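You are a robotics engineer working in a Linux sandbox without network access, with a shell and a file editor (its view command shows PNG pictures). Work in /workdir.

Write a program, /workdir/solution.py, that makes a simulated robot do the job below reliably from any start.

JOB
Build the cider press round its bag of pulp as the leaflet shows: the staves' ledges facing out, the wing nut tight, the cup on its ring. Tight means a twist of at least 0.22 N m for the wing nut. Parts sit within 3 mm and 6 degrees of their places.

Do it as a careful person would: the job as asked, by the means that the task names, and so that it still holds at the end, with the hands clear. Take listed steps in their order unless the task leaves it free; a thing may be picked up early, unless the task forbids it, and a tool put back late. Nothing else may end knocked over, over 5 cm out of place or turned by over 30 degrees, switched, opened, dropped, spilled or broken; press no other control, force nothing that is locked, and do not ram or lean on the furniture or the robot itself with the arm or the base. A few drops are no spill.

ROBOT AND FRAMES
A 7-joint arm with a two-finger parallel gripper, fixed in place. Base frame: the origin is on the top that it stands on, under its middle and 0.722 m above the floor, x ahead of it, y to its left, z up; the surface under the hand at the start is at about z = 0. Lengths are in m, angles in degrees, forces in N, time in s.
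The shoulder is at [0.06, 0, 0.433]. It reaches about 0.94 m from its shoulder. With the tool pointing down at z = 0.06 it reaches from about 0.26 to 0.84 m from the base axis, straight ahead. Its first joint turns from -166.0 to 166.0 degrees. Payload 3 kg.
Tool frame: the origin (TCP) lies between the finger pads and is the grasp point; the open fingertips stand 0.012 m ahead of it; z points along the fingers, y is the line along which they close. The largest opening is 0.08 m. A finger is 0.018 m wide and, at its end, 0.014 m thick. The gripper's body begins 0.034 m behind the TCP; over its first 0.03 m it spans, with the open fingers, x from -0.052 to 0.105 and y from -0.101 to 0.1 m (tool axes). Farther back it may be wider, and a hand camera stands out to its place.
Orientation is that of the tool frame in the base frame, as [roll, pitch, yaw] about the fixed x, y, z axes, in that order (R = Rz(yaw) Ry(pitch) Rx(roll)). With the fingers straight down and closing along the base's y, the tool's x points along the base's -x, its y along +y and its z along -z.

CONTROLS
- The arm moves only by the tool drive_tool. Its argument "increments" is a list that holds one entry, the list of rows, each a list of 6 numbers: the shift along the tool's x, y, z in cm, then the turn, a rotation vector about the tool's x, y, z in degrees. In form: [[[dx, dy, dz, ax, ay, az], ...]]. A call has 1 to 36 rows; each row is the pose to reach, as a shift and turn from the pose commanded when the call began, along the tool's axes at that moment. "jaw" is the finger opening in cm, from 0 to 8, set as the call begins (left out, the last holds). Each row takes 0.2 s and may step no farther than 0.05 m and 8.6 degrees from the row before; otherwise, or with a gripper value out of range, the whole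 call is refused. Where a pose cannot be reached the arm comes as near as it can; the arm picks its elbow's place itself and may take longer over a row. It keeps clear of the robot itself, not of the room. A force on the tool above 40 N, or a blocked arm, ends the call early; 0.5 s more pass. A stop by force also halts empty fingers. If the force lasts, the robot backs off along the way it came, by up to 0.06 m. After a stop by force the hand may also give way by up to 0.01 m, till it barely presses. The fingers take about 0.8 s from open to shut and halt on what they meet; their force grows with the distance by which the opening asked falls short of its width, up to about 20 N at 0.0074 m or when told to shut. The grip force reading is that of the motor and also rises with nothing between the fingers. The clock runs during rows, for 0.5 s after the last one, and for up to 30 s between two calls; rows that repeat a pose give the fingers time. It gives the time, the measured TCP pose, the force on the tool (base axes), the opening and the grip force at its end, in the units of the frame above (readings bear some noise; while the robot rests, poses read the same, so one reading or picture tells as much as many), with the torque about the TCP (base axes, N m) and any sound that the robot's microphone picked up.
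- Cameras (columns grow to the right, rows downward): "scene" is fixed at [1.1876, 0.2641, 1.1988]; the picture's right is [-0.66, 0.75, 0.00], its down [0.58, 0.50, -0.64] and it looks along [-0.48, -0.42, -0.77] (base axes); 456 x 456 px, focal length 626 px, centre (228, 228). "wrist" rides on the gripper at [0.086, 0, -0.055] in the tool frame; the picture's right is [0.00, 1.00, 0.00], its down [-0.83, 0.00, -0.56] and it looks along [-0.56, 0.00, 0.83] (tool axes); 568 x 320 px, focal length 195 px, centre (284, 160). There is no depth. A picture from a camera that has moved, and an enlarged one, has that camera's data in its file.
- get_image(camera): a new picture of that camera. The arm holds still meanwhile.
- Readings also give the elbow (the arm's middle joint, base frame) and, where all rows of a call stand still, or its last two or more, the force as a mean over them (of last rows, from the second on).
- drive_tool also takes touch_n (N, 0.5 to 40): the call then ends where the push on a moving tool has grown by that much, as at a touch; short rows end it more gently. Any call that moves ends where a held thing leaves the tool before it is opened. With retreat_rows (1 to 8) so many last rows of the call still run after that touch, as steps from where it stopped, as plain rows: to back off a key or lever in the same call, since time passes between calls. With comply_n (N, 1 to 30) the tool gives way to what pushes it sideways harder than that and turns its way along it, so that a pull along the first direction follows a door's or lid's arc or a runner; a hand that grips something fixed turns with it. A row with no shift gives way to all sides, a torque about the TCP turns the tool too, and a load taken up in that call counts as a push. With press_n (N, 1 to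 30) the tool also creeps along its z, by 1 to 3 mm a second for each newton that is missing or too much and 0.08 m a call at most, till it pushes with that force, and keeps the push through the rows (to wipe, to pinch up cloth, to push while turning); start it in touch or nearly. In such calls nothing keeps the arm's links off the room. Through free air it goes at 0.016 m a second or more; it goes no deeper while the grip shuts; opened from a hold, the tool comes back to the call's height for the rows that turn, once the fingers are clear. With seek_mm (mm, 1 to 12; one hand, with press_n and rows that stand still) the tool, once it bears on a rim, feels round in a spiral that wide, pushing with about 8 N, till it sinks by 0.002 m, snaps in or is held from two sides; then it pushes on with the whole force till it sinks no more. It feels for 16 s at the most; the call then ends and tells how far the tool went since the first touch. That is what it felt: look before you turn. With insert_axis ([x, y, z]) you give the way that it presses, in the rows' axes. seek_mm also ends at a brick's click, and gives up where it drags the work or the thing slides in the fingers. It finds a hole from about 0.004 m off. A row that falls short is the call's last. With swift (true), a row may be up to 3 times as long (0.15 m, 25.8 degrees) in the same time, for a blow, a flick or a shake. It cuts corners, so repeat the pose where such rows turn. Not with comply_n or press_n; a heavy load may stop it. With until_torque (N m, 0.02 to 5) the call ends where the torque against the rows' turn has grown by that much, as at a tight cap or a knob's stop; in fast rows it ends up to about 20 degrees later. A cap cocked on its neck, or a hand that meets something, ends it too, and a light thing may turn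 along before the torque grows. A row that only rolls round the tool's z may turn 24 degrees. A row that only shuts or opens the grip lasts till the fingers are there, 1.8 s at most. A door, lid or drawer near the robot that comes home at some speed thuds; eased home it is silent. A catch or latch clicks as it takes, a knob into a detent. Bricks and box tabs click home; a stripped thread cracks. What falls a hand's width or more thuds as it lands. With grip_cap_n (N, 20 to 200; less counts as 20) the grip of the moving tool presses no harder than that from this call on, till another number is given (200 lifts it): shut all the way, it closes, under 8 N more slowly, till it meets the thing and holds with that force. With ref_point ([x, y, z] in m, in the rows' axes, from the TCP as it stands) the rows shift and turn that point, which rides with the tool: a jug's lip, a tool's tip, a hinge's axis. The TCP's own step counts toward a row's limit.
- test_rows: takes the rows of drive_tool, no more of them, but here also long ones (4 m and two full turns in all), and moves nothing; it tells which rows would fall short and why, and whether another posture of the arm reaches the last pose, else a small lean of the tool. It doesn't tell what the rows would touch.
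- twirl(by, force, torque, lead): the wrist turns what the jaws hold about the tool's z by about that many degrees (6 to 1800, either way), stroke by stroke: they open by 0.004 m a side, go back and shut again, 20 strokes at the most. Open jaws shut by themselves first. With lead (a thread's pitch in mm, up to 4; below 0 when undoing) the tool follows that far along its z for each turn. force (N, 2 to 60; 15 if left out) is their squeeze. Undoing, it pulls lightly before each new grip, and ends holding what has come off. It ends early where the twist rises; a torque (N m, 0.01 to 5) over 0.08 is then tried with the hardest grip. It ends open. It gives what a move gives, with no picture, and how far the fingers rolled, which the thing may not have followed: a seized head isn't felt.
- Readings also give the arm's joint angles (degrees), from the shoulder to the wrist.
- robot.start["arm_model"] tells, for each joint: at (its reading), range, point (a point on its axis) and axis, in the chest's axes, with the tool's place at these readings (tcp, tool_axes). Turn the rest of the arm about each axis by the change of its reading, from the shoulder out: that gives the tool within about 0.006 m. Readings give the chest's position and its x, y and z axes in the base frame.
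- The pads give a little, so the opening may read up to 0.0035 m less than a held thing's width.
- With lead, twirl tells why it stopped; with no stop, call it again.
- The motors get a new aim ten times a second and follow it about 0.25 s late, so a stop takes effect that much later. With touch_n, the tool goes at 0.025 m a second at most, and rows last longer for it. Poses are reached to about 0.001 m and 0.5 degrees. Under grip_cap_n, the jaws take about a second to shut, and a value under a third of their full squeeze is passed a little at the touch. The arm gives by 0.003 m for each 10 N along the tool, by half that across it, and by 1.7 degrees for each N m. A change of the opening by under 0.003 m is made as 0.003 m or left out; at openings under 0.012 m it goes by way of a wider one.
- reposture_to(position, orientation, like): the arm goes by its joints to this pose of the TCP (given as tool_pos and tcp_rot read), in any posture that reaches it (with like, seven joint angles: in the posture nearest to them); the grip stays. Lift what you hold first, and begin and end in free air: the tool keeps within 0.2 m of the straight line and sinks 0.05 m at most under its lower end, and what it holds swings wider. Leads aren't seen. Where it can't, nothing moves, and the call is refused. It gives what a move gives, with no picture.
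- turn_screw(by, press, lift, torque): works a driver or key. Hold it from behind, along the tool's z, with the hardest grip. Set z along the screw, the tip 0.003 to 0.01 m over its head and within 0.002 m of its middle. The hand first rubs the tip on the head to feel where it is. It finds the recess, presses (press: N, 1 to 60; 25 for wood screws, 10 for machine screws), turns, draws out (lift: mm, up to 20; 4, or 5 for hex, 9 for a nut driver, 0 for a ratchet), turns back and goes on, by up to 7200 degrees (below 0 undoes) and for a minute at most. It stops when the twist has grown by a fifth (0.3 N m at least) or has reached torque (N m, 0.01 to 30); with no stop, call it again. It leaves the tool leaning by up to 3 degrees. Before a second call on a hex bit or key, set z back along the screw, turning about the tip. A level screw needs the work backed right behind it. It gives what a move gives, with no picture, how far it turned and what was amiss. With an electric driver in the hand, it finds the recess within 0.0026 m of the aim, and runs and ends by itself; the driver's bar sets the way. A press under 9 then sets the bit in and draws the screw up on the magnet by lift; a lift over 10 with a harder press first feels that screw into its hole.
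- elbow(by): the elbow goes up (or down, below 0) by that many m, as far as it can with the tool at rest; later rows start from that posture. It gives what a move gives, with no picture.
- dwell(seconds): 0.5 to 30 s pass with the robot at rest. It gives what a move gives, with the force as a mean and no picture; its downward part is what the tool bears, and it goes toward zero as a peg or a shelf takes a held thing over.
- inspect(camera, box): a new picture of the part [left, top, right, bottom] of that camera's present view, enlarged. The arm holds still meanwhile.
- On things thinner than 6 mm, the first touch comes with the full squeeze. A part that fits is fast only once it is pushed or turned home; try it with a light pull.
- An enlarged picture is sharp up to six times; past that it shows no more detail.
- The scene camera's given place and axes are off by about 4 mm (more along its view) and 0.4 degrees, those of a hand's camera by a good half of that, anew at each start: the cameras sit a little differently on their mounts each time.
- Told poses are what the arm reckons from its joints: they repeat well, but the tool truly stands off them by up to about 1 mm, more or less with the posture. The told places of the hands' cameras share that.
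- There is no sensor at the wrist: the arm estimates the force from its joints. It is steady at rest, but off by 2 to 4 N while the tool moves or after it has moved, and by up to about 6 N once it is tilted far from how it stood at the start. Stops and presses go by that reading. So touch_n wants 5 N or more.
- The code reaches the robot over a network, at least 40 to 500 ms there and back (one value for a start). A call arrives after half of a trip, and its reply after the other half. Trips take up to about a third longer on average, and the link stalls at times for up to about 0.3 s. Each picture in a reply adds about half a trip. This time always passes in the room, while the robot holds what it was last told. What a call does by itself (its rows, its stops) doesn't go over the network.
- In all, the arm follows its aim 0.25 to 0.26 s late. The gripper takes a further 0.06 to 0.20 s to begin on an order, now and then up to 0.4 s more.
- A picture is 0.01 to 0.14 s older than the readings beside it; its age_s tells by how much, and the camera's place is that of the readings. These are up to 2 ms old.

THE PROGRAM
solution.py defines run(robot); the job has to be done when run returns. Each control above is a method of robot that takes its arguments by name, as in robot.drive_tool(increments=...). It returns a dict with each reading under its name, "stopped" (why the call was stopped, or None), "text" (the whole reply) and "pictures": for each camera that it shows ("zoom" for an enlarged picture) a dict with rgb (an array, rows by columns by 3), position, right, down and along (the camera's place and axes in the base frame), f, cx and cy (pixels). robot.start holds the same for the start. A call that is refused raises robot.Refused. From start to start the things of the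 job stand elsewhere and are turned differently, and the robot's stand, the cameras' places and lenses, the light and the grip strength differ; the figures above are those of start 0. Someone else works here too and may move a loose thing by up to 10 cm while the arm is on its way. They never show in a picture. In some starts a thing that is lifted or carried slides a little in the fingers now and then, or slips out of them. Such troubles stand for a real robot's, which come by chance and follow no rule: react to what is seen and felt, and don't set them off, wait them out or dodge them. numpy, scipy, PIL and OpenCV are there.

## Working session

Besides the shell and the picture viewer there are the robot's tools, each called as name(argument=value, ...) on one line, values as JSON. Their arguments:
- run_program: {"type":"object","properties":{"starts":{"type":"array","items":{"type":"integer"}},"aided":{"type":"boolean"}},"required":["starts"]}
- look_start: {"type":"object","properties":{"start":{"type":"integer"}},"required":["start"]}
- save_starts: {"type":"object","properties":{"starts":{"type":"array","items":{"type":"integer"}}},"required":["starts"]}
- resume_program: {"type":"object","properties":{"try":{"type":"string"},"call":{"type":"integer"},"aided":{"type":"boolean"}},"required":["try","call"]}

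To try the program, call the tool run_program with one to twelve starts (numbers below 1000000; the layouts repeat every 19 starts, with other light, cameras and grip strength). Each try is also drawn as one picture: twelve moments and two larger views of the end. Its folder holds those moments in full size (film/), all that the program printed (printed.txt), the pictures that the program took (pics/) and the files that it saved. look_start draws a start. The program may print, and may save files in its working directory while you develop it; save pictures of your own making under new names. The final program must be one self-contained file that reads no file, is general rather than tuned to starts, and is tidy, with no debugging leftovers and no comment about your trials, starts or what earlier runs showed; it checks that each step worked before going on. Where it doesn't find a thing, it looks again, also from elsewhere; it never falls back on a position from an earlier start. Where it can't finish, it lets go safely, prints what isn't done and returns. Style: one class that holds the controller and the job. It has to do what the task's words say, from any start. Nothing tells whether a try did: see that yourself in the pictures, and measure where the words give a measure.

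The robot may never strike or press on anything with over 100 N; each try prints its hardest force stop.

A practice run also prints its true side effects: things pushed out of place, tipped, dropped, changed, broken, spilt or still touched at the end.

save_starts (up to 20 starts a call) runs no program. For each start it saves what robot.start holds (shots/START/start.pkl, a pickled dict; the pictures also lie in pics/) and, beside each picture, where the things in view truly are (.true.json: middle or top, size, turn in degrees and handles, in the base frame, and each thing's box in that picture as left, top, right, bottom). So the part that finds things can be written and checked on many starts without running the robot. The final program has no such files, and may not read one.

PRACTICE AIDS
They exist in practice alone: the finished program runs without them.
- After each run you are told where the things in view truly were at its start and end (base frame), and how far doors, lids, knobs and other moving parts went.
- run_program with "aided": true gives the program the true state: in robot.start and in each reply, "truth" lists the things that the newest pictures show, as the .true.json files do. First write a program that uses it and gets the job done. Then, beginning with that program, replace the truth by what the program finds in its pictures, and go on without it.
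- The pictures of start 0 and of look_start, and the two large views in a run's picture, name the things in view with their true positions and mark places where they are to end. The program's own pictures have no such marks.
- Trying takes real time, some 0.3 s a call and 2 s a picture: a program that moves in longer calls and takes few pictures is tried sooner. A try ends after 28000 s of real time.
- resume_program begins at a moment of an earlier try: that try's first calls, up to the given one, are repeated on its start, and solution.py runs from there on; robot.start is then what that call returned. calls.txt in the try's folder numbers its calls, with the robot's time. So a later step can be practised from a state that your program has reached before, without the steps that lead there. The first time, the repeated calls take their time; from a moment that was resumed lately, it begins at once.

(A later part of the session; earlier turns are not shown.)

```bash
cd /workdir; export OMP_NUM_THREADS=1 OPENBLAS_NUM_THREADS=1; timeout 500 python3 -u dev/t_stack.py 053_start164 208 296 | cut -c1-200
```

```text
211 h -0.5  -0.0 146.4 y -0.1(0.7) | h  0.2   0.6 146.8 y -0.0(0.8) | b -0.8 -19.7 172.4 y -0.9(0.9) | b  0.2  18.0 172.9 y  0.4(0.8)
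213 h  0.0   0.5 145.6 y  1.9(0.7) | h  0.1   0.7 147.0 y  0.3(0.7) | b -0.7 -20.3 172.2 y -1.2(0.5) | b  0.0  17.7 172.9 y  0.3(0.8)
214 h -1.5  -0.8 145.5 y -0.3(0.4) | h  0.0   0.5 146.5 y  0.4(0.5) | d -4.3 -22.4 172.4 y -1.0(0.1) | b -0.5  17.2 172.2 y  0.5(0.3) | b -0.5  18.1 172.6 y  0.5(0.6)
220 h  0.0   0.5 145.6 y  1.9(0.0) | h  0.6   0.3 146.5 y  0.1(0.1) | d -0.8 -19.7 172.4 y -0.9(0.0) | b  0.0  17.7 172.9 y  0.3(0.0) | b -0.5  18.1 172.6 y  0.5(0.0)
222 h  0.0   0.5 145.6 y  1.9(0.0) | h  0.0   0.5 146.5 y  0.4(0.0) | d -0.8 -19.7 172.4 y -0.9(0.0) | b  0.0  17.7 172.9 y  0.3(0.0) | b -0.5  18.1 172.6 y  0.5(0.0)
224 h  0.0   0.5 145.6 y  1.9(0.0) | h  0.0   0.5 146.5 y  0.4(0.0) | d -0.8 -19.7 172.4 y -0.9(0.0) | b  0.0  17.7 172.9 y  0.3(0.0) | b -0.5  18.1 172.6 y  0.5(0.0)
225 h  0.0   0.5 145.6 y  1.9(0.0) | h  0.0   0.5 146.5 y  0.4(0.0) | d -0.8 -19.7 172.4 y -0.9(0.0) | b  0.0  17.7 172.9 y  0.3(0.0) | b -0.5  18.1 172.6 y  0.5(0.0)
231 h -0.2  -0.7 145.4 y  0.7(0.4) | h  0.3  -0.5 146.3 y  0.2(0.5) | d -2.4 -19.2 172.5 y -0.7(0.1) | b  0.3  18.2 172.7 y  0.6(0.3) | b  0.6  19.3 173.0 y -0.9(0.4)
233 h -0.7  -0.4 146.5 y  0.6(0.7) | h  0.9  -0.3 146.4 y  0.6(0.4) | d -0.3 -20.9 173.3 y -0.8(0.4) | b  0.4  17.9 172.4 y -0.3(0.4) | b  0.9  18.3 172.4 y -0.6(0.5)
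235 h -0.9  -0.3 146.6 y  0.5(0.6) | h  1.4  -0.6 146.4 y  1.3(0.4) | d  0.1 -21.2 172.8 y -1.0(0.3) | b  0.1  18.2 172.6 y  0.1(0.6) | b  0.7  19.6 172.6 y  1.6(0.4)
237 h -1.0  -0.3 146.9 y  0.8(0.6) | h  1.4  -0.6 146.8 y  1.4(0.4) | d  0.7 -21.9 171.9 y -2.3(0.2) | b  0.2  18.1 173.1 y  0.3(0.5) | b  0.7  19.6 172.1 y  2.1(0.5)
239 h -1.0  -0.3 146.9 y  0.9(0.6) | h  1.1  -0.4 146.3 y  0.6(0.4) | d  2.3 -15.8 172.6 y -1.8(0.2) | b  0.1  18.5 173.3 y  0.7(0.6) | b  0.6  19.4 172.6 y  1.0(0.5)
240 h -0.2  -0.7 146.7 y  0.6(0.5) | h -0.1  -0.5 146.6 y -1.4(0.5) | d  0.3 -22.6 172.3 y  0.1(0.1) | b  0.2  18.9 172.7 y  0.4(0.6) | b  0.1  19.2 172.7 y -0.7(0.6)
242 h -0.9  -0.3 146.4 y  2.9(0.4) | h -0.7  -0.4 146.9 y -2.2(0.5) | d  4.6 -17.7 171.9 y -1.5(0.1) | b -0.3  17.8 172.2 y  0.2(0.4) | b -0.4  18.3 172.1 y  0.3(0.6)
244 h -1.1  -0.2 146.7 y -0.8(0.5) | h -0.2   0.7 147.2 y -0.7(0.5) | d -7.1 -18.2 172.6 y -1.6(0.3) | b -0.3  17.8 172.6 y -0.1(0.6) | b -0.1  18.0 172.2 y  0.1(0.6)
246 h -0.6   0.5 147.2 y  0.9(0.5) | h -0.1   0.7 146.9 y -0.5(0.5) | d -5.6 -20.5 172.8 y -0.2(0.1) | b -0.4  17.6 172.2 y -0.1(0.7) | b  0.1  17.9 171.8 y -0.1(0.6)
248 h -0.4   0.5 146.7 y  0.1(0.5) | h -0.2   0.5 146.7 y -0.7(0.5) | d -7.3 -19.2 172.1 y  0.7(0.3) | b -0.3  17.6 172.3 y -0.2(0.7) | b  0.2  17.7 171.5 y -0.4(0.6)
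250 h -0.7   0.3 147.1 y  0.4(0.5) | h -0.2   0.4 146.6 y -0.8(0.5) | d -4.0 -22.6 173.0 y  1.4(0.2) | b -0.4  17.4 172.1 y -0.4(0.6) | b  0.2  18.3 171.2 y -1.5(0.6)
252 h -0.9   0.0 146.7 y -0.8(0.5) | h -0.3   0.5 146.3 y -0.8(0.5) | d  5.3 -18.6 172.6 y -0.1(0.3) | b -0.4  17.5 172.1 y -0.2(0.7) | b  0.2  17.5 171.2 y -0.2(0.5)
254 h -0.9   0.0 147.0 y  0.8(0.4) | h -0.2   0.4 146.8 y -0.2(0.5) | d -1.5 -20.0 172.0 y -0.4(0.1) | b -0.3  17.8 171.9 y -0.4(0.6) | b -0.4  18.0 171.8 y -0.6(0.6)
256 h -2.3  -1.1 146.9 y -2.7(0.6) | h  0.1   0.3 146.9 y -0.4(0.5) | d -1.2 -21.0 172.1 y -1.3(0.1) | b -0.3  17.6 172.1 y -0.4(0.6) | b -0.2  17.9 171.9 y -0.6(0.7)
258 h -2.2  -1.6 147.0 y -2.3(0.6) | h -0.1   0.4 145.8 y -0.8(0.5) | d -6.8 -19.0 172.5 y  1.1(0.3) | b -0.2  17.5 172.3 y -0.2(0.6) | b -0.7  17.7 171.7 y -0.3(0.6)
260 h -3.1  -3.4 147.0 y -1.6(0.5) | h  0.1   0.4 145.9 y -0.6(0.5) | d -6.8 -19.0 172.5 y -0.9(0.3) | b -0.1  17.7 172.6 y -0.4(0.7) | b  0.3  17.8 171.7 y -0.4(0.5)
262 h -0.9  -0.2 147.3 y -0.7(0.6) | h -1.0   3.4 145.5 y -0.9(0.6) | d -6.1 -19.2 172.9 y  0.3(0.3) | b -0.2  17.5 172.3 y -0.6(0.7) | b -0.7  17.7 171.5 y -0.4(0.7)
264 h -0.8   0.0 147.4 y -0.4(0.6) | h -0.1   0.2 145.4 y  0.3(0.7) | d -6.6 -21.0 172.7 y -0.3(0.3) | b -0.3  17.8 172.5 y -0.7(0.7) | b -0.3  17.9 171.9 y -0.3(0.6)
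266 h -0.8   0.3 147.6 y -0.3(0.7) | h  0.2  -0.0 145.5 y  0.2(0.6) | d  0.3 -20.1 172.5 y -1.1(0.1) | b -0.1  17.5 172.6 y -0.8(0.7) | b  0.0  18.1 172.5 y -0.3(0.7)
268 h -0.3   0.6 147.7 y  0.4(0.7) | h -0.3   0.3 146.1 y  0.2(0.6) | d -6.3 -19.4 173.3 y -0.5(0.4) | b  0.0  17.4 172.2 y -0.7(0.7) | b  0.2  17.9 172.3 y -0.3(0.7)
270 h -0.8   0.1 147.8 y -0.4(0.5) | h -0.2   0.6 145.9 y -0.4(0.5) | d -7.1 -19.7 172.4 y -0.0(0.4) | b -0.3  17.5 172.0 y -0.7(0.7) | b  0.5  17.8 172.0 y -0.2(0.6)
272 h -1.8  -0.7 147.2 y -1.6(0.7) | h -1.3   1.1 145.5 y -2.3(0.7) | d -6.5 -19.4 172.7 y -1.0(0.4) | b -0.5  17.5 172.1 y -0.9(0.7) | b  2.2  17.7 171.7 y -0.2(0.6)
274 h -0.7   0.3 147.5 y -0.1(0.6) | h  0.2   0.1 145.8 y  0.4(0.7) | d -6.5 -18.8 172.5 y -1.5(0.3) | b -0.5  17.3 171.8 y -0.9(0.7) | b  0.6  17.6 171.7 y -0.6(0.7)
276 h -0.8   0.1 147.7 y -0.3(0.7) | h  0.0   0.2 145.9 y -0.2(0.6) | d  2.9 -19.5 172.7 y  0.1(0.1) | b -0.3  17.2 171.7 y -0.9(0.7) | b  0.1  17.9 172.3 y -0.3(0.7)
278 h -1.0  -0.3 147.4 y -0.7(0.7) | h  0.4   1.4 146.6 y  0.6(0.5) | d  2.0 -22.6 172.8 y -0.9(0.2) | b  0.2  17.6 171.1 y  2.2(0.6) | b  0.3  18.3 171.5 y  1.8(0.7)
282 h -1.0  -0.3 147.4 y -0.7(0.0) | h  0.5   1.3 145.8 y  1.0(0.4) | d  0.7 -21.2 172.2 y -2.3(0.3) | b -0.8  19.1 171.1 y  5.2(0.2) | b -0.2  20.0 172.0 y  4.6(0.4)
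```

```bash
cd /workdir; sed -n '546,642p' runs/053_start164/log.txt | grep -v '\[view\|round' | cut -c1-210; cat runs/053_start164/printed.txt | tail -12 | cut -c1-250
```

```text
== 991 block DRAG [167.7 181.3   9. ][   0.    0. -128.] to [157.9 262.5  70.5][ 145.4   -9.  -165. ] 0.08 [ -42.   66.   33.  155. -144.   10.  114.] 0.6
   swing off 7.8 [ -67.   23.   54.  159. -133.   -4.  105.] [ -65.   22.   54.  158. -139.   -5.  113.] None
   swing off 7.9 [ -44.   45.   33.  163. -133.   -4.  106.] [ -43.   45.   34.  161. -139.   -5.  114.] None
  confirm block [168.1 180.2   9. ][   0.     0.  -127.9] moved [0.0012, 0.0654] support 0.75 17.16
  confirm block [167.9 180.    9. ][   0.     0.  -127.9] moved [0.0002, 0.0025] support 0.77 18.98
  feel None short [  6.84 -13.2   26.74] force [ 0.4 -2.5 -2. ]
Setback: the fingers did not come down on a block as they should.
   swing off 3.1 [-12. -14.  23. 137. -71. -26.  29.] [-16. -14.  26. 136. -72. -27.  30.] None
   swing off 3.91 [119. -44. -35. 155. -41.  82.  26.] [115. -42. -32. 155. -39.  80.  24.] None
block [0.8] [[0.39, False], [0.46, False], [0.32, False]]
  search block 4 [['[167.9 180.6   9. ][ 0.   0.  52.2]', 0.8]]
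== 1061 block DRAG [167.9 180.6   9. ][ 0.   0.  52.2] to [161.8 201.7  66.1][ 151.9  -17.  -159.3] 0.08 [ -13.   54.   26.  150. -124.   -3.  114.] 1.0
   swing off 3.37 [ -29.    7.    3.  158. -112.  -28.   79.] [ -32.    7.    7.  158. -113.  -27.   80.] None
  confirm block [168.6 180.2   9. ][ 0.   0.  52.1] moved [0.0008, 0.12] support 0.75 25.6
  confirm block [168.4 180.    9. ][ 0.  0. 52.] moved [0.0003, 0.0364] support 0.84 45.4
  feel stopped in row 21: TOUCH short [ 2.47 -1.19  5.09] force [-1.  -2.1 -0.8]
  dragged None [-0.3  4.2 11.9]
  confirm block [166.7 152.1   9. ][-0.  0. 52.] moved [0.0027, 0.0879] support 0.77 24.56
== 1119 block DRAG [166.7 152.1   9. ][-0.  0. 52.] to [173.5 172.2  51.8][ 163.6  -16.2 -169.5] 0.04 [  -0.   48.   23.  146. -152.   -3. -198.] 1.0
   swing off 6.1 [  -0.   -7.   42.  157. -155.  -15. -192.] [  -4.   -8.   44.  158. -151.  -15. -198.] None
   swing off 4.4 [  -2.   32.   24.  150. -154.  -15. -194.] [  -1.   32.   22.  150. -151.  -15. -198.] None
  confirm block [167.  152.7   9. ][-0.   0.  51.8] moved [0.0007, 0.11] support 0.8 23.98
  confirm block [166.8 152.6   9. ][-0.   0.  51.8] moved [0.0002, 0.0137] support 0.88 46.14
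  feel stopped in row 24: TOUCH short [ 1.64 -1.08  5.22] force [-0.3 -2.5  0.7]
  dragged None [ 0.   4.8 12.4]
  confirm block [165.9 123.6   9. ][-0.  0. 52.] moved [0.0013, 0.14] support 0.85 30.95
== 1166 block DRAG [165.9 123.6   9. ][-0.  0. 52.] to [185.2 150.3  65.5][ 152.8  -14.4 -172.6] 0.08 [ -17.   48.   38.  153.  154.    3. -144.] 1.0
   swing off 8.7 [  -6.   -9.   46.  157. -165.  -15. -185.] [ -10.  -10.   49.  158. -158.  -15. -194.] None
   swing off 11.0 [ -62.   10.  114.  159.  143.  -11. -133.] [ -62.    9.  113.  158.  151.  -11. -144.] None
   swing off 10.5 [ -44.   42.   60.  160.  143.  -11. -134.] [ -42.   41.   57.  158.  151.  -11. -144.] None
  confirm block [165.8 123.3   9. ][-0.   0.  51.8] moved [0.0003, 0.21] support 0.77 19.93
  confirm block [166.  123.5   9. ][-0.   0.  51.8] moved [0.0002, 0.0473] support 0.86 34.04
  feel stopped in row 23: TOUCH short [ 1.03 -1.83  5.01] force [ 0.3 -1.7 -0.9]
  dragged None [-3.4  3.9 15.5]
Setback: the hand did not get where it was to go: None.
   swing off 3.01 [ -54.  -10.   51.  158.  119.  -26. -122.] [ -51.   -9.   48.  158.  117.  -27. -120.] None
   swing off 6.77 [ 22.   6. -27. 134.  38.  73. -45.] [ 28.   6. -33. 134.  39.  73. -45.] None
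   swing off 3.27 [ 87.  -5.   7. 148. -13.  81.  24.] [ 90.  -5.   4. 148. -13.  81.  24.] None
block [0.9] []
  search block 3 [['[171.5 106.    9. ][-0.   0.  51.5]', 0.9]]
== 1232 block DRAG [171.5 106.    9. ][-0.   0.  51.5] to [247.2  57.5  67.3][ 147.5  -30.4 -164.2] 0.08 [-14.  37.  36. 164.  54.  18. -42.] 1.0
  confirm block [172.  105.8   9. ][-0.   0.  51.6] moved [0.0005, 0.0087] support 0.78 35.57
  confirm block [172.1 105.6   9. ][-0.   0.  51.6] moved [0.0002, 0.0244] support 0.83 67.5
  feel stopped in row 22: TOUCH short [ 3.12 -1.92  4.86] force [-1.7 -1.3 -0.5]
  STOP 1266.0 stopped in row 26: the force on the tool passed its limit at 45 N (the readings are from after the stop); the commanded pose is now the measured one 0.0749 [-1.1 -1.1  0.1]
  dragged stopped in row 26: the force on the tool passed its limit at 45 N (the readings are from after the stop); the commanded pose is now the measured one [-1.1 -1.1  0.1]
  confirm block [172.2  89.3 -11.3][ 1.  -0.2 53.8] moved [0.0013, 2.41] support 0.42 14.0
   swing off 3.03 [ 80.  -7.  16. 149. -11.  81.  24.] [ 83.  -7.  13. 149. -11.  81.  24.] None
block [0.87] []
  search block 3 [['[158.3 108.9   9. ][ 0.   0.  54.4]', 0.87]]
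== 1282 block DRAG [158.3 108.9   9. ][ 0.   0.  54.4] to [215.4  86.3  46.4][173.8 -15.5 177.9] 0.04 [   3.   44.   17.  151. -143.    1. -198.] 0.6
   swing off 4.21 [ -24.    7.  -27.  155.  -74.   21. -127.] [ -28.    7.  -23.  155.  -74.   21. -126.] None
   swing off 3.1 [  14.   26.    7.  155. -142.  -14. -195.] [  14.   26.    6.  156. -139.  -14. -198.] None
  confirm block [158.2 108.6   9. ][ 0.   0.  54.1] moved [0.0003, 0.29] support 0.72 14.94
  confirm block [158.7 109.2   9. ][ 0.  0. 54.] moved [0.0007, 0.0202] support 0.75 18.92
  feel stopped in row 21: TOUCH short [ 1.73 -1.03  5.17] force [-1.7 -2.  -1.6]
  dragged None [-1.6  2.9 11.5]
Setback: the hand did not get where it was to go: None.
   swing off 3.24 [ 76. -17. -26. 152. -23.  76. -85.] [ 79. -18. -29. 152. -24.  76. -84.] None
block [0.92] []
  search block 4 [['[200.7  36.1   9. ][ 0.   0.  53.9]', 0.92]]
== 1364 block DRAG [200.7  36.1   9. ][ 0.   0.  53.9] to [337.3  17.4  44.2][177.8  15.4  19. ] 0.04 [ 21.  41.   3. 150. 148.  -5.  36.] 1.0
   swing off 3.0 [ -7.  -8.  -9. 156.  63.  38.  66.] [-10.  -8.  -6. 156.  64.  38.  66.] None
Setback: the stave slipped out of the fingers.
Setback: a part was not where it had been.
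Setback: a part was not where it had been.
Setback: the fingers did not come down on a block as they should.
Setback: the hand did not get where it was to go: None.
Setback: the hand did not get where it was to go: None.
Not done: half plate not in its place.
```

```bash
cd /workdir; grep -n 'def plan_drag' -A62 dev/p7_plan.py
```

```text
261:    def plan_drag(self, thing, clutter):
262-        """The first of the drags that bring a cramped part to where it can be gripped."""
263-        name, untried = thing.name, [(0, thing.pose, None)]
264-        for _ in range(5):
265-            if not untried:
266-                break
267-            _, at, first = untried.pop(0)
268-            options = [(self.cramp(name, drag.end, clutter) + 0.2 * len(drag.tools)
269-                        + on_brink(make_thing(name, drag.end), self.mat), drag.end, first or drag)
270-                       for drag in self.drags(name, at, clutter)]
271-            for _, end, drag in sorted(options, key=lambda option: option[0])[:25]:
272-                picks = (self.served(name, site(end), grip, clutter) for grip in grips_for(name)[::3])
273-                if any(pick and pick.cost < 4 / self.caution for pick in picks):
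274-                    drag.thing = thing
275-                    return drag
276-            untried = sorted([option for option in untried + options if np.greater(gap(option[1], at), (0.025, 20)).any()],
277-                             key=lambda option: option[0])
278-        return None
279-
280-    def steps_inward(self, thing, clutter):
281-        """The free, straight shifts of a part that bring it nearer, if need be by one more of them; the best first."""
282-        def steps(at):
283-            return [motion[:3, 3] for motions, turns in self.slides(thing.name, at, clutter) if not turns for motion in motions[::-4]]
284-
285-        middle = middle_of(thing)
286-        options = [(0.75 * outreach(middle + step + [0 * step, *steps(pose(step) @ thing.pose)]).min() + 0.25 * outreach(middle + step), step)
287-                   for step in steps(thing.pose) if np.linalg.norm(step) > 0.02]
288-        return [step for distance, step in sorted(options, key=lambda option: option[0])[:6] if distance < outreach(middle) - 0.03]
289-
290-    def plan_rake(self, thing):
291-        """A move that draws a part in from beyond the fingers' reach, with one side of the hoop let down behind it."""
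292-        hoop, middle = next((t for t in self.loose() if t.name == "hoop" and t is not thing), None), middle_of(thing)
293-        if not hoop or outreach(middle) < 0.7:
294-            return None
295-        clutter, lone, start = self.clutter(thing, hoop), make_clutter([thing]), site(hoop.pose)
296-        stages = self.stages(hoop, None, self.free_spot(hoop, self.clutter(hoop)), UPRIGHT)
297-        for step, ahead in product(self.steps_inward(thing, clutter), (0.03, 0.015, 0)):
298-            along, sites = unit(step), []
299-            for yaw in bearing(SHOULDER - middle) - bearing(step) + np.array([0, -30, 30, 180, 150, 210]):
300-                at = pose(middle * (X + Y) + ahead * along) @ turn(Z, bearing(step)) @ turn(Y, -15) @ turn(Z, yaw)
301-                at = shift(z=sinking(make_thing("hoop", at), self.mat) + 0.002) @ at
302-                way = [pose(0.06 * Z + 0.02 * along) @ at, shift(z=0.03) @ at, at, pose(step + (0.04 - ahead) * along) @ at]
303-                if min(clearance(hoop.shape, at, lone), clearance(hoop.shape, way[-1], clutter)) > 0.005:
304-                    sites.append(site(way[-1], [way]))
305-            fetch = sites and (self.best_move("hoop", start, sites, clutter) or self.chain("hoop", start, [stages, sites], clutter))
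306-            if fetch:
307-                return Record(do=self.rake, goal=None, thing=thing, fetch=Record(**vars(fetch), thing=hoop), end=pose(step) @ thing.pose)
308-        return None
```

```bash
cd /workdir; export OMP_NUM_THREADS=1 OPENBLAS_NUM_THREADS=1; rm -rf /tmp/dev_bak_053; cp -r dev /tmp/dev_bak_053; python3 - <<'EOF'
import sys; sys.path.insert(0,'/workdir/dev')
from ed import *
sub('p8_job','''        log_view("seat", view, [fit], self.others(part))
''','''        if fit.support < SURE:
            wide = refit(make_thing(part.name, fit.pose), [view], self.others(part), leeway(4, 2, 0.7, yaw), self.random)
            fit = wide if wide.support > fit.support + 0.15 else fit
        log_view("seat", view, [fit], self.others(part))
''')
sub('p8_job','''        """Measures the stand and all parts on it from four sides, and notes those that do not sit as they should."""
''','''        """Measures all parts against the stand from four sides, and notes those that do not sit as they should.

        Only the cup can still be put right: the others are clamped by the nut.
        """
''')
sub('p8_job','''        self.put(self.stand, stand.pose)
        for part in [t for t in self.things if t.seat]:
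''','''        self.put(self.stand, stand.pose)
        for view in views:
            seen = refit(make_thing("stand", stand.pose), [view], self.others(self.stand), leeway(3, 1, 0.3, 0.5), self.random)
            view.pose = stand.pose @ inverse(seen.pose) @ view.pose if seen.support > SURE else view.pose
        for part in [t for t in self.things if t.seat]:
''')
sub('p8_job','''                part.seat, part.lost = None, True
        log_views''','''                part.seat, part.lost = None, part.name == "cup"
        log_views''')
EOF
cat > dev/t_final.py <<'EOF'
import sys; sys.path.insert(0,'/workdir/dev')
from t_state import *
from t_views import getview
for r in sys.argv[1:]:
    run=glob.glob('/workdir/runs/%s*'%r)[0]; job=getjob(r,16)
    ns=[int(f[-6:-3]) for f in sorted(glob.glob(run+'/v*.pk')) if pickle.load(open(f,'rb'))['tag']=='final']
    V=[getview(run,n)[0] for n in ns[:4]]; job.views_round=lambda *a,**k:V
    seated=[t for t in job.things if t.seat]; seats=[t.seat for t in seated]
    G['log']=lambda *a:None
    import io,contextlib
    with contextlib.redirect_stdout(io.StringIO()): job.inspect_press()
    print(r,len(V),' '.join('%s%.1f/%.1f%s'%(t.name[:2],1000*misfit(s,job.stand.pose@s.pose,t.pose)[0],t.support,'' if t.seat else '!') for t,s in zip(seated,seats)))
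EOF
cat dev/t_state.py | head -30
```

```text
"""helpers: job from a state pickle; why a part can't be picked"""
import sys; sys.path.insert(0,'/workdir/dev')
from devlib import *
from collections import Counter
G=load(*ALL); globals().update(G)
np.set_printoptions(suppress=True,precision=2,linewidth=150,legacy='1.25')
def getjob(run,n):
    d=pickle.load(open(glob.glob('/workdir/runs/%s*'%run)[0]+'/state%02d.pk'%n,'rb'))
    job=CiderPress(Record(start=pickle.load(open('/workdir/shots/0/start.pkl','rb'))))
    job.things=[make_thing(n,p) for n,p,s in d['things']]
    for t,(n,p,s) in zip(job.things,d['things']): t.seat=LEAFLET[s[0]] if s else None
    job.mat,job.stand=job.things[1],next(t for t in job.things if t.name=='stand'); return job
def why(c,th):
    cl=c.clutter(th); C=Counter(); L=[]
    for g in grips_for(th.name):
        tool=th.pose@g.pose
        if tool[2,2]>-.45 or not clears_part(th.name,g): continue
        J=c.postures(tool); r=c.hand_room(tool,min(.08,g.width+.007),cl,70)
        ok=c.served(th.name,site(th.pose),g,cl) is not None
        C[(len(J)>0,r>.0025*c.caution,ok)]+=1; L.append((r,angle(tool[:3,2],-Z),g.width,g.pose[:3,3]*1000,len(J),ok))
    print(th.name,show(th.pose),'ik,hand,served:',dict(C))
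    for l in sorted(L,key=lambda l:-l[0])[:4]: print('   hand %.1f tilt %.0f w %.0f'%(l[0]*1e3,l[1],l[2]*1e3),*l[3:])
if __name__=='__main__':
    job=getjob(sys.argv[1],int(sys.argv[2])); seat=LEAFLET[int(sys.argv[3])]
    for th in job.candidates(seat.name,None):
        for job.caution in (1,.3): why(job,th)
def jobview(run,pattern):
    """job as it was at the first logged view after that log line; returns job, part"""
    R=glob.glob('/workdir/runs/%s*'%run)[0]; L=open(R+'/log.txt').read(); n=int(L[L.index(pattern):].split('[view ')[1].split(']')[0])
    d=pickle.load(open('%s/v%03d.pk'%(R,n),'rb'))
```

```bash
cd /workdir; export OMP_NUM_THREADS=1 OPENBLAS_NUM_THREADS=1; timeout 550 python3 -u dev/t_final.py 053_start{157..168} | cut -c1-220
```

```text
  final hoop [  0.7   1.4 149.2][-0.1  0.3  0.4] [0.0016, 0.45] 0.82 384.35
  final half plate [ -0.2   0.5 145.7][   1.     0.3 -179.8] [0.0008, 1.01] 0.8 94.14
  final half plate [  1.1  -0.4 145.9][ 0.4 -0.7 -0. ] [0.0011, 0.83] 0.8 101.82
  final wing nut [  0.7   0.4 205.2][-0.5 -0.  45. ] [0.0007, 0.5] 0.82 156.08
  final cup [116.3   0.1  18.7][   0.     0.4 -156.7] [0.0009, 0.43] 0.88 132.71
  final disc [  0.1  -0.2 193.4][   0.     0.6 -163. ] [0.0004, 0.56] 0.87 97.26
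  final block [ -0.4  17.4 173.4][ 0.2 -0.4 -0.4] [0.0008, 0.54] 0.86 101.25
  final block [  0.9 -17.5 173.3][  -0.8   -0.1 -179.8] [0.001, 0.82] 0.85 85.39
  final stave [  0.1 -60.9  65.9][ -0.2  -0.6 -90.1] [0.0005, 0.62] 0.68 89.84
  final stave [-60.2   0.5  65.8][  -0.3   -0.2 -179.9] [0.0007, 0.4] 0.8 88.24
  final stave [43.2 42.9 65.8][-0.2  0.  44.7] [0.0003, 0.35] 0.78 78.11
  final stave [ 43.1 -42.5  65.2][ -0.2  -0.3 -44.8] [0.0007, 0.38] 0.75 81.68
  final stave [ 0.1 60.7 65.9][ 0.1  0.  89.3] [0.0004, 0.67] 0.64 53.04
  final stave [60.6  0.1 65.6][-0.2  0.   0.3] [0.0003, 0.37] 0.82 57.13
  final stave [-42.2 -42.9  65.9][   0.1   -0.3 -135.1] [0.0009, 0.27] 0.71 95.62
  final stave [-43.1  42.8  65.8][  0.3  -0.3 134.9] [0.0003, 0.42] 0.8 111.01
053_start157 4 ho1.6/0.8 ha0.8/0.8 ha1.1/0.8 wi0.7/0.8 cu0.9/0.9 di0.4/0.9 bl0.8/0.9 bl1.0/0.8 st0.5/0.7 st0.7/0.8 st0.3/0.8 st0.7/0.8 st0.4/0.6 st0.3/0.8 st0.9/0.7 st0.3/0.8
  final hoop [  0.2   0.7 149.1][ -0.1  -0.  179.9] [0.0007, 0.2] 0.78 404.65
  final half plate [  0.4  -1.6 146.2][-0.1  0.4  0.5] [0.0014, 0.71] 0.76 84.17
  final half plate [  0.4   0.6 146.3][   0.3   -0.6 -179.6] [0.0008, 0.82] 0.69 108.02
  final wing nut [  0.4   0.6 205.4][  0.1  -0.1 143.9] [0.0006, 0.13] 0.8 193.88
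  final cup [116.9   1.1  18.8][ 0.3 -0.3  7.3] [0.001, 0.43] 0.82 126.8
  final disc [  0.2   0.1 193.3][-0.1  0.2 19. ] [0.0005, 0.26] 0.81 99.99
  final block [  0.4 -17.8 173.1][-0.4 -0.5 -0. ] [0.0006, 0.6] 0.82 94.58
  final block [ -0.3  18.1 173.4][0.5 0.3 0.8] [0.0003, 0.94] 0.79 116.37
  final stave [-42.1 -42.9  65.6][   0.1   -0.2 -135.6] [0.0009, 0.63] 0.72 81.08
  final stave [ 42.7 -43.1  65.2][ -0.2   0.1 -44. ] [0.0002, 1.06] 0.69 78.82
  final stave [-43.1  43.1  65.9][  0.5  -0.3 135. ] [0.0005, 0.58] 0.72 117.95
  final stave [-60.4  -0.   66. ][  0.1  -0.1 179.4] [0.0005, 0.61] 0.7 84.88
  final stave [ 0.5 61.4 66.6][-0.1 -0.2 90. ] [0.001, 0.23] 0.72 92.39
  final stave [61.1  0.5 65.6][-0.2 -0.1  0.2] [0.0008, 0.36] 0.71 77.63
  final stave [42.9 42.7 65.7][-0.1  0.2 45.4] [0.0001, 0.41] 0.74 90.73
  final stave [  0.2 -60.8  65.7][ -0.3  -0.3 -89.7] [0.0005, 0.49] 0.65 84.78
053_start158 4 ho0.7/0.8 ha1.4/0.8 ha0.8/0.7 wi0.6/0.8 cu1.0/0.8 di0.5/0.8 bl0.6/0.8 bl0.3/0.8 st0.9/0.7 st0.2/0.7 st0.5/0.7 st0.5/0.7 st1.0/0.7 st0.8/0.7 st0.1/0.7 st0.5/0.7
  final hoop [  0.2   0.  149.4][-0.3  0.1 -0.4] [0.0003, 0.54] 0.79 378.33
  final half plate [  0.9  -0.1 146.5][ 0.  -0.6  0.4] [0.0008, 0.69] 0.8 99.63
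  final half plate [ -0.1  -1.  146.3][   0.3   -0.9 -179.8] [0.0011, 0.97] 0.74 97.48
  final wing nut [  0.4   0.7 206. ][   0.4    0.  -172.4] [0.0007, 0.35] 0.79 208.33
  final cup [116.1   0.8  18.6][ -0.2   0.2 164.8] [0.0013, 0.23] 0.85 138.17
  final disc [  1.   -0.1 194.1][  0.2  -0.2 -20.2] [0.001, 0.3] 0.75 105.55
  final block [ -0.1  19.1 174. ][ 2.  -0.3 -0.4] [0.0008, 2.06] 0.8 99.96
  final block [ -0.5 -17.7 174.3][   2.1   -0.5 -179.4] [0.0009, 2.25] 0.81 110.55
  final stave [-0.4 60.1 67.2][ 0.5  0.5 90.9] [0.0012, 1.17] 0.77 84.87
  final stave [43.5 43.9 67.1][ 0.2 -0.5 44.7] [0.0013, 0.6] 0.81 62.46
  final stave [ -0.1 -60.8  66.4][ -0.2  -1.4 -89.8] [0.0013, 1.39] 0.6 79.2
  final stave [-43.3  42.6  66.4][  0.5  -0.2 135.7] [0.0007, 0.85] 0.69 87.38
  final stave [-42.8 -43.5  66.3][   0.3   -0.5 -134.7] [0.0006, 0.65] 0.67 95.53
  final stave [ 43.4 -43.9  66. ][ -0.3  -0.8 -45.3] [0.0005, 0.86] 0.75 82.58
  final stave [-60.6  -0.9  66.4][   0.7   -0.5 -179.5] [0.0008, 0.98] 0.79 80.97
  final stave [60.6 -0.1 66. ][-0.3 -0.1  0.2] [0.0004, 0.35] 0.74 85.14
053_start159 4 ho0.3/0.8 ha0.8/0.8 ha1.1/0.7 wi0.7/0.8 cu1.3/0.9 di1.0/0.7 bl0.8/0.8 bl0.9/0.8 st1.2/0.8 st1.3/0.8 st1.3/0.6 st0.7/0.7 st0.6/0.7 st0.5/0.7 st0.8/0.8 st0.4/0.7
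  final hoop [  0.4   1.4 149. ][ -0.1   0.  178.7] [0.0014, 1.26] 0.8 411.66
  final half plate [  2.4   0.1 145.9][ 0.2 -0.5  0.9] [0.0023, 1.09] 0.78 106.03
  final half plate [  0.7   1.  146.1][  -0.2   -0.2 -179.9] [0.0012, 0.36] 0.82 114.24
  final wing nut [  0.1  -0.5 205.3][  0.3   0.2 -92.2] [0.0006, 0.36] 0.75 179.72
  final cup [119.1  -2.4  18.1][  -0.4    0.5 -174.1] [0.0032, 0.66] 0.83 119.56
  final disc [  0.7   0.7 193.5][ 0.3 -0.4 61.3] [0.001, 0.49] 0.77 88.93
  final block [  1.1  17.9 173.6][ 1.2  0.3 -0.2] [0.0011, 1.21] 0.84 95.69
  final block [  0.2 -17.9 173. ][ -3.   -0.6 179.8] [0.0007, 3.08] 0.81 102.68
  final stave [61.6 -0.5 65.6][ 0.  -0.9  0.2] [0.0006, 0.91] 0.77 64.19
  final stave [-43.4  42.5  66.2][  0.2  -0.4 135.6] [0.0007, 0.71] 0.79 109.46
  final stave [ 43.4 -42.4  67.3][  0.    0.2 -44.4] [0.0015, 0.64] 0.74 101.24
  final stave [-42.9 -43.1  65.6][  -0.1   -0.4 -135.4] [0.0003, 0.58] 0.72 104.83
  final stave [42.4 42.8 66. ][ 0.  -0.2 44.9] [0.0008, 0.28] 0.78 96.92
  final stave [-0.1 61.3 65.9][ 0.1 -0.6 88.9] [0.0003, 1.24] 0.79 82.51
  final stave [-60.5   0.6  66.5][ -0.2  -0.2 179.5] [0.0009, 0.58] 0.72 89.55
  final stave [ -1.  -61.3  64.5][ -0.7  -0.5 -90.5] [0.0008, 1.01] 0.77 101.73
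053_start160 4 ho1.4/0.8 ha2.3/0.8 ha1.2/0.8 wi0.6/0.8 cu3.2/0.8! di1.0/0.8 bl1.1/0.8 bl0.7/0.8 st0.6/0.8 st0.7/0.8 st1.5/0.7 st0.3/0.7 st0.8/0.8 st0.3/0.8 st0.9/0.7 st0.8/0.8
  final hoop [  0.5   0.6 148.7][  0.4  -0.3 179.5] [0.001, 0.71] 0.78 404.82
  final half plate [ -0.3   1.3 145.7][  0.8  -0.5 179.4] [0.0019, 1.14] 0.73 96.21
  final half plate [  1.    1.1 146.1][-0.1 -0.3  0.3] [0.0016, 0.4] 0.73 104.78
  final wing nut [  0.7  -0.  205.3][-0.4  0.5 40.5] [0.0006, 0.61] 0.79 216.16
  final cup [117.7   1.2  18.5][ -0.2   0.  146.4] [0.0013, 0.24] 0.81 84.42
  final disc [  0.   -0.2 193.2][   0.1   -0.3 -121.1] [0.0006, 0.34] 0.76 78.82
  final block [ -0.5 -17.6 173.5][   1.3   -0.1 -179.7] [0.0008, 1.33] 0.82 96.99
  final block [ -0.4  19.4 173.3][ 1.1 -0.4  0.5] [0.0013, 1.31] 0.83 106.92
  final stave [-42.5 -42.8  66.4][   0.1   -0.2 -135.4] [0.0009, 0.45] 0.76 86.5
  final stave [-61.4  -0.   66.5][  -0.2   -0.7 -179.8] [0.0007, 0.76] 0.76 71.82
  final stave [ 41.7 -43.   65. ][ -0.6   0.4 -44.4] [0.0007, 0.95] 0.71 81.35
  final stave [ -0.2 -61.3  64.9][ -0.3  -0.7 -90.1] [0.0004, 0.77] 0.73 96.41
  final stave [43.8 43.6 65.5][-0.1 -0.5 44.8] [0.0007, 0.49] 0.72 107.97
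  final stave [-0.2 60.8 65.1][ 0.3 -0.2 90.2] [0.0003, 0.39] 0.76 106.61
  final stave [61.   0.7 66.1][0.2 0.1 0.6] [0.0008, 0.67] 0.71 71.57
  final stave [-43.3  43.5  65.4][  0.1  -0.6 135.3] [0.0002, 0.66] 0.7 98.88
053_start161 4 ho1.0/0.8 ha1.9/0.7 ha1.6/0.7 wi0.6/0.8 cu1.3/0.8 di0.6/0.8 bl0.8/0.8 bl1.3/0.8 st0.9/0.8 st0.7/0.8 st0.7/0.7 st0.4/0.7 st0.7/0.7 st0.3/0.8 st0.8/0.7 st0.2/0.7
  final hoop [  1.2   0.6 149.1][-0.2  0.1  0.3] [0.0014, 0.4] 0.84 379.31
  final half plate [  0.9  -0.3 146.2][-0.3 -0.5  0.3] [0.0008, 0.66] 0.73 115.76
  final half plate [  0.4   0.2 146.3][  0.3  -0.3 179.7] [0.0006, 0.51] 0.78 114.47
  final wing nut [  0.4   0.6 205.6][-0.1  0.  86.7] [0.0006, 0.13] 0.82 210.27
  final cup [117.1   0.4  18.4][-0.4 -0.3 72.2] [0.0003, 0.5] 0.82 129.0
  final disc [  1.1   0.5 193.7][ -0.2  -0.1 -97.9] [0.0012, 0.17] 0.88 104.63
  final block [  0.4 -17.1 173.6][1.  0.2 0.6] [0.0008, 1.18] 0.84 95.68
  final block [  0.3  18.9 173.8][-0.6  0.3  0.8] [0.001, 1.07] 0.84 101.6
  final stave [43.3 42.9 65.7][-0.5 -0.3 45.6] [0.0002, 0.82] 0.72 95.46
  final stave [ 43.1 -42.6  65.5][ -0.1  -0.2 -45. ] [0.0005, 0.2] 0.67 96.93
  final stave [-42.2 -43.1  65.9][   0.2   -0.5 -135.3] [0.0009, 0.61] 0.71 102.24
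  final stave [ -0.5 -62.2  65.8][ -0.6  -1.2 -89.7] [0.0004, 1.41] 0.64 98.57
  final stave [-43.2  42.8  66.1][  0.5  -0.4 135.5] [0.0005, 0.83] 0.77 98.5
  final stave [-60.4  -0.3  66.4][   0.1   -0.2 -179.7] [0.0008, 0.33] 0.73 85.88
  final stave [60.8  0.4 65.8][-0.3 -0.1  0.7] [0.0007, 0.79] 0.76 72.54
  final stave [ 0.1 62.2 65.9][-0. -1. 90.] [0.0007, 0.98] 0.73 86.82
053_start162 4 ho1.4/0.8 ha0.8/0.7 ha0.6/0.8 wi0.6/0.8 cu0.3/0.8 di1.2/0.9 bl0.8/0.8 bl1.0/0.8 st0.2/0.7 st0.5/0.7 st0.9/0.7 st0.4/0.6 st0.5/0.8 st0.8/0.7 st0.7/0.8 st0.7/0.7
  final hoop [  0.3   0.2 148.7][0.  0.1 0.5] [0.0005, 0.55] 0.8 420.88
  final half plate [ -0.5  -0.6 145.5][   0.2   -0.6 -180. ] [0.0008, 0.6] 0.77 88.83
  final half plate [  0.7   0.3 145.8][-0.2  0.1  0.7] [0.0011, 0.72] 0.74 97.27
  final wing nut [  0.5   0.4 204.9][  0.3   0.1 148.4] [0.0006, 0.32] 0.83 168.18
  final cup [117.   -0.2  18.9][ -0.3  -0.6 108. ] [0.0005, 0.63] 0.87 94.49
  final disc [  1.3   0.4 193.2][  0.2  -0.3 -99.5] [0.0015, 0.43] 0.88 98.12
  final block [  0.4 -17.6 173.5][   1.7    0.4 -179.3] [0.0008, 1.85] 0.85 99.41
  final block [  0.5  17.8 172.9][ 0.3 -0.3 -0.9] [0.0008, 1.04] 0.82 111.18
  final stave [60.8  0.  65.1][-0.1 -0.2  0.2] [0.0003, 0.28] 0.8 80.17
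  final stave [-60.9  -0.   65.4][   0.3   -0.5 -179.9] [0.0003, 0.59] 0.82 74.72
  final stave [-0.3 61.  65.3][ 0.3  0.  90. ] [0.0004, 0.3] 0.79 116.53
  final stave [-43.  -43.6  65.6][   0.3   -0.7 -134.8] [0.0003, 0.81] 0.8 74.67
  final stave [ 44.1 -42.9  65.2][  0.2  -0.4 -45.3] [0.0008, 0.51] 0.81 87.13
  final stave [ -0.7 -61.3  65.8][ -0.7  -0.7 -90.3] [0.0002, 1.03] 0.76 97.94
  final stave [-43.3  43.4  65.5][  0.2  -0.4 135.1] [0.0004, 0.43] 0.83 88.99
  final stave [42.7 43.4 65.7][ 0.1  0.1 44.8] [0.0005, 0.22] 0.79 101.54
053_start163 4 ho0.5/0.8 ha0.8/0.8 ha1.1/0.7 wi0.6/0.8 cu0.5/0.9 di1.5/0.9 bl0.8/0.9 bl0.8/0.8 st0.3/0.8 st0.3/0.8 st0.4/0.8 st0.3/0.8 st0.8/0.8 st0.2/0.8 st0.4/0.8 st0.5/0.8
  final hoop [  0.8   0.4 149.2][-0.2 -0.   0.6] [0.0009, 0.66] 0.85 373.47
  final half plate [ -0.7  -0.4 146.1][  -0.1   -0.4 -179.4] [0.0009, 0.74] 0.8 89.75
  final half plate [  2.8   2.4 145.8][-0.1 -0.5  3.1] [0.0048, 3.11] 0.75 94.79
  final wing nut [ -0.1   0.3 205.4][  0.3  -0.1 139.9] [0.0005, 0.33] 0.84 206.02
  final cup [118.1  -0.2  18.3][  -0.2    0.5 -179.2] [0.001, 0.54] 0.89 141.36
  final disc [  0.9   1.  193.6][ 0.3  0.3 20.3] [0.0014, 0.37] 0.86 102.15
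  final block [  1.8 -17.4 173.8][   0.4    0.  -174.5] [0.0019, 5.52] 0.86 90.63
  final block [ -0.9  20.2 173.4][  -0.8   -0.3 -175.1] [0.0022, 4.97] 0.86 84.92
  final stave [-43.  -42.9  65.9][   0.1   -0.5 -135.1] [0.0005, 0.49] 0.85 100.72
  final stave [43.1 42.8 65.5][-0.2  0.4 45.3] [0.0004, 0.52] 0.78 85.84
  final stave [60.9 -0.1 65.9][-0.2 -0.4  0.6] [0.0003, 0.76] 0.8 71.74
  final stave [ 43.  -42.6  65.6][  0.1  -0.2 -45.3] [0.0005, 0.38] 0.84 114.17
  final stave [-43.1  43.1  65.9][  0.2  -0.3 135.7] [0.0003, 0.83] 0.84 104.61
  final stave [-59.5   0.5  66.5][  0.    0.4 179.7] [0.0011, 0.5] 0.78 52.52
  final stave [-0.1 61.7 66. ][-0.1 -0.5 89.8] [0.0006, 0.6] 0.75 77.54
  final stave [  0.1 -60.8  65.7][  0.1  -0.4 -90.7] [0.0003, 0.76] 0.81 79.54
053_start164 4 ho0.9/0.9 ha0.9/0.8 ha4.8/0.7! wi0.5/0.8 cu1.0/0.9 di1.4/0.9 bl1.9/0.9 bl2.2/0.9 st0.5/0.8 st0.4/0.8 st0.3/0.8 st0.5/0.8 st0.3/0.8 st1.1/0.8 st0.6/0.8 st0.3/0.8
  final hoop [ -0.   -0.3 149.2][-0.5  0.1 -0. ] [0.0002, 0.47] 0.83 377.29
  final half plate [ -0.8  -1.7 146.3][  0.1   0.1 180. ] [0.0019, 0.19] 0.79 100.0
  final half plate [  1.3  -0.4 146.1][ 0.1 -0.1  0.1] [0.0014, 0.17] 0.78 117.51
  final wing nut [  0.4   0.1 205.5][  -0.5   -0.2 -129.6] [0.0006, 0.48] 0.82 256.79
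  final cup [117.7  -0.3  17.6][ -0.3   1.  121.5] [0.0008, 1.05] 0.84 143.56
  final disc [ -0.1  -0.4 193.7][ 0.9  0.3 99.7] [0.0005, 0.91] 0.81 107.0
  final block [  0.1  18.  173.2][-1.2  0.2 -0.4] [0.0004, 1.33] 0.84 93.29
  final block [ -0.3 -18.2 173.6][  0.2  -0.3 179.4] [0.0003, 0.69] 0.81 89.44
  final stave [-41.5 -42.9  66. ][   0.5    0.3 -135.4] [0.001, 0.73] 0.74 99.38
  final stave [-43.1  42.9  65.9][  0.2  -0.4 134.2] [0.0004, 0.94] 0.79 88.98
  final stave [ -0.2 -62.5  66.8][ -0.3  -1.3 -90.1] [0.0011, 1.35] 0.75 78.0
  final stave [60.3 -0.2 65.1][0.1 0.3 0.3] [0.0004, 0.4] 0.73 74.88
  final stave [ 43.5 -42.1  65.7][  0.4  -0.1 -44.6] [0.0007, 0.53] 0.7 83.94
  final stave [-61.5   0.1  66.3][  -0.    -0.9 -179.8] [0.0005, 0.91] 0.8 69.08
  final stave [ 1.3 60.9 66.3][-0.5 -0.3 91.1] [0.001, 1.27] 0.78 54.4
  final stave [42.7 42.6 65.9][ 0.1 -0.  45.1] [0.0005, 0.14] 0.79 105.86
053_start165 4 ho0.2/0.8 ha1.9/0.8 ha1.4/0.8 wi0.6/0.8 cu0.8/0.8 di0.5/0.8 bl0.4/0.8 bl0.3/0.8 st1.0/0.7 st0.4/0.8 st1.1/0.7 st0.4/0.7 st0.7/0.7 st0.5/0.8 st1.0/0.8 st0.5/0.8
  final hoop [  0.4   0.9 149.3][-0.   0.3 -0.5] [0.001, 0.55] 0.75 445.6
  final half plate [  0.1   0.6 145.8][ -0.   -0.4 179.7] [0.0008, 0.5] 0.74 89.02
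  final half plate [  0.3  -0.2 146. ][ 0.1 -0.9 -0.1] [0.0003, 0.95] 0.8 88.72
  final wing nut [  0.1  -0.3 205.2][ -0.4   0.2 -46.9] [0.0006, 0.44] 0.78 200.75
  final cup [117.2  -0.7  18.2][ -0.2  -0.3 -69.9] [0.0006, 0.37] 0.84 110.96
  final disc [  1.   -0.1 193.4][ 0.3 -0.3 19.4] [0.0011, 0.47] 0.77 104.29
  final block [  0.2 -18.2 173.5][   2.2   -0.1 -179.6] [0.0003, 2.29] 0.8 105.82
  final block [  0.2  19.1 173.5][ 1.1 -0.1  0.3] [0.0009, 1.12] 0.81 119.01
  final stave [-43.2 -43.   66.5][  -0.1   -0.1 -134.8] [0.0007, 0.29] 0.72 87.25
  final stave [ 43.1 -42.9  67.4][ -0.1   0.2 -43.8] [0.0014, 1.24] 0.67 66.31
  final stave [-61.3  -0.1  65.8][  -0.2   -0.5 -180. ] [0.0004, 0.57] 0.76 80.03
  final stave [-42.8  44.3  65.7][ -0.4  -0.9 135.1] [0.0008, 0.95] 0.74 88.72
  final stave [60.4 -0.4 66. ][-0.1  0.1  0.7] [0.0006, 0.72] 0.76 77.85
  final stave [  1.3 -61.4  64.4][  0.6  -0.3 -90.3] [0.0012, 0.76] 0.72 101.4
  final stave [ 0.1 60.8 65.6][ 0.1 -0.3 89.8] [0.0003, 0.33] 0.77 125.1
  final stave [42.8 43.7 65.9][ 0.3 -0.4 44.8] [0.0005, 0.53] 0.75 92.45
053_start166 4 ho1.0/0.7 ha0.8/0.7 ha0.3/0.8 wi0.6/0.8 cu0.6/0.8 di1.1/0.8 bl0.3/0.8 bl0.9/0.8 st0.7/0.7 st1.4/0.7 st0.4/0.8 st0.8/0.7 st0.6/0.8 st1.2/0.7 st0.3/0.8 st0.5/0.7
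  final hoop [  0.6   0.9 149.2][   0.2   -0.2 -179.5] [0.0011, 0.6] 0.84 443.4
  final half plate [ -0.    0.2 145.9][  0.3  -0.4 179.9] [0.0003, 0.47] 0.85 106.53
  final half plate [  0.1   0.5 146. ][-0.2 -0.1 -0.1] [0.0005, 0.26] 0.82 115.68
  final wing nut [  0.3   0.7 205.3][-0.   0.  84.4] [0.0007, 0.0087] 0.87 190.54
  final cup [116.9   0.   18.6][  0.5   0.1 -88.9] [0.0002, 0.54] 0.86 119.32
  final disc [  0.6  -0.2 193.4][  -0.1    0.2 -178.8] [0.0007, 0.27] 0.88 104.61
  final block [  0.4  19.  173.4][ 0.6 -0.3  0.3] [0.001, 0.7] 0.84 102.97
  final block [  0.5 -17.  173.4][  -1.     0.1 -179.3] [0.001, 1.27] 0.87 89.85
  final stave [ 42.4 -43.   65.7][ -0.4  -0.  -44.8] [0.0004, 0.44] 0.8 100.16
  final stave [60.7  0.2 65.6][-0.2 -0.3  0.4] [0.0004, 0.53] 0.83 71.28
  final stave [-60.1  -0.3  65.9][  0.2  -0.  179.7] [0.0007, 0.39] 0.76 89.46
  final stave [-43.5  42.7  65.9][  0.6  -0.4 134.4] [0.0003, 0.9] 0.84 105.14
  final stave [43.2 42.6 65.8][-0.5  0.1 44.5] [0.0002, 0.66] 0.79 97.88
  final stave [-42.1 -42.9  65.5][   0.4   -0.3 -135. ] [0.0009, 0.48] 0.72 102.1
  final stave [-0.  61.3 65.7][ 0.1 -0.4 89.8] [0.0003, 0.47] 0.82 94.58
  final stave [ -0.1 -61.1  65.7][ -0.3  -0.8 -90. ] [0.0004, 0.87] 0.84 99.99
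053_start167 4 ho1.1/0.8 ha0.3/0.8 ha0.5/0.8 wi0.7/0.9 cu0.2/0.9 di0.7/0.9 bl1.0/0.8 bl1.0/0.9 st0.4/0.8 st0.4/0.8 st0.7/0.8 st0.3/0.8 st0.2/0.8 st0.9/0.7 st0.3/0.8 st0.4/0.8
  final hoop [  0.2   0.1 149.2][-0.2 -0.1  0.1] [0.0002, 0.18] 0.85 402.04
  final half plate [  0.1   0.5 146. ][   0.2   -0.3 -179.1] [0.0002, 0.99] 0.84 106.5
  final half plate [ -0.2  -0.7 146.2][-0.3 -0.5 -0.1] [0.0007, 0.56] 0.8 122.06
  final wing nut [  0.3   0.3 205.3][-0.2  0.1 89.6] [0.0006, 0.25] 0.84 215.94
  final cup [117.5   0.5  18.3][ -0.1   0.6 172.6] [0.0006, 0.59] 0.87 125.11
  final disc [  1.2   0.3 193.5][   0.1    0.2 -159.7] [0.0012, 0.23] 0.87 89.05
  final block [  0.5 -17.5 173.2][  -1.8    0.1 -178.5] [0.0006, 2.36] 0.87 97.55
  final block [  0.   17.5 173.5][ 0.3 -0.2  0.2] [0.0005, 0.36] 0.83 95.63
  final stave [60.7 -0.  65.7][-0.2 -0.1  0.4] [0.0002, 0.46] 0.79 72.61
  final stave [-42.4 -43.   65.6][   0.2   -0.3 -134.9] [0.0007, 0.34] 0.73 97.8
  final stave [ 0.3 61.9 65.5][-0.  -0.9 90.6] [0.0005, 1.07] 0.78 88.6
  final stave [-43.5  42.7  65.8][  0.5  -0.4 135.1] [0.0003, 0.58] 0.81 95.7
  final stave [  0.3 -60.7  65.5][ -0.2  -0.4 -90.3] [0.0006, 0.52] 0.86 97.77
  final stave [43.4 42.5 65.7][-0.6 -0.1 44.4] [0.0002, 0.9] 0.8 98.67
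  final stave [ 42.5 -42.8  65.4][ -0.2  -0.  -44.8] [0.0004, 0.28] 0.77 99.33
  final stave [-60.6   0.3  66.1][  0.1  -0.2 179.7] [0.0006, 0.34] 0.79 94.82
053_start168 4 ho0.2/0.9 ha0.2/0.8 ha0.7/0.8 wi0.6/0.8 cu0.6/0.9 di1.2/0.9 bl0.6/0.9 bl0.5/0.8 st0.2/0.8 st0.7/0.7 st0.5/0.8 st0.3/0.8 st0.6/0.9 st0.2/0.8 st0.4/0.8 st0.6/0.8
```

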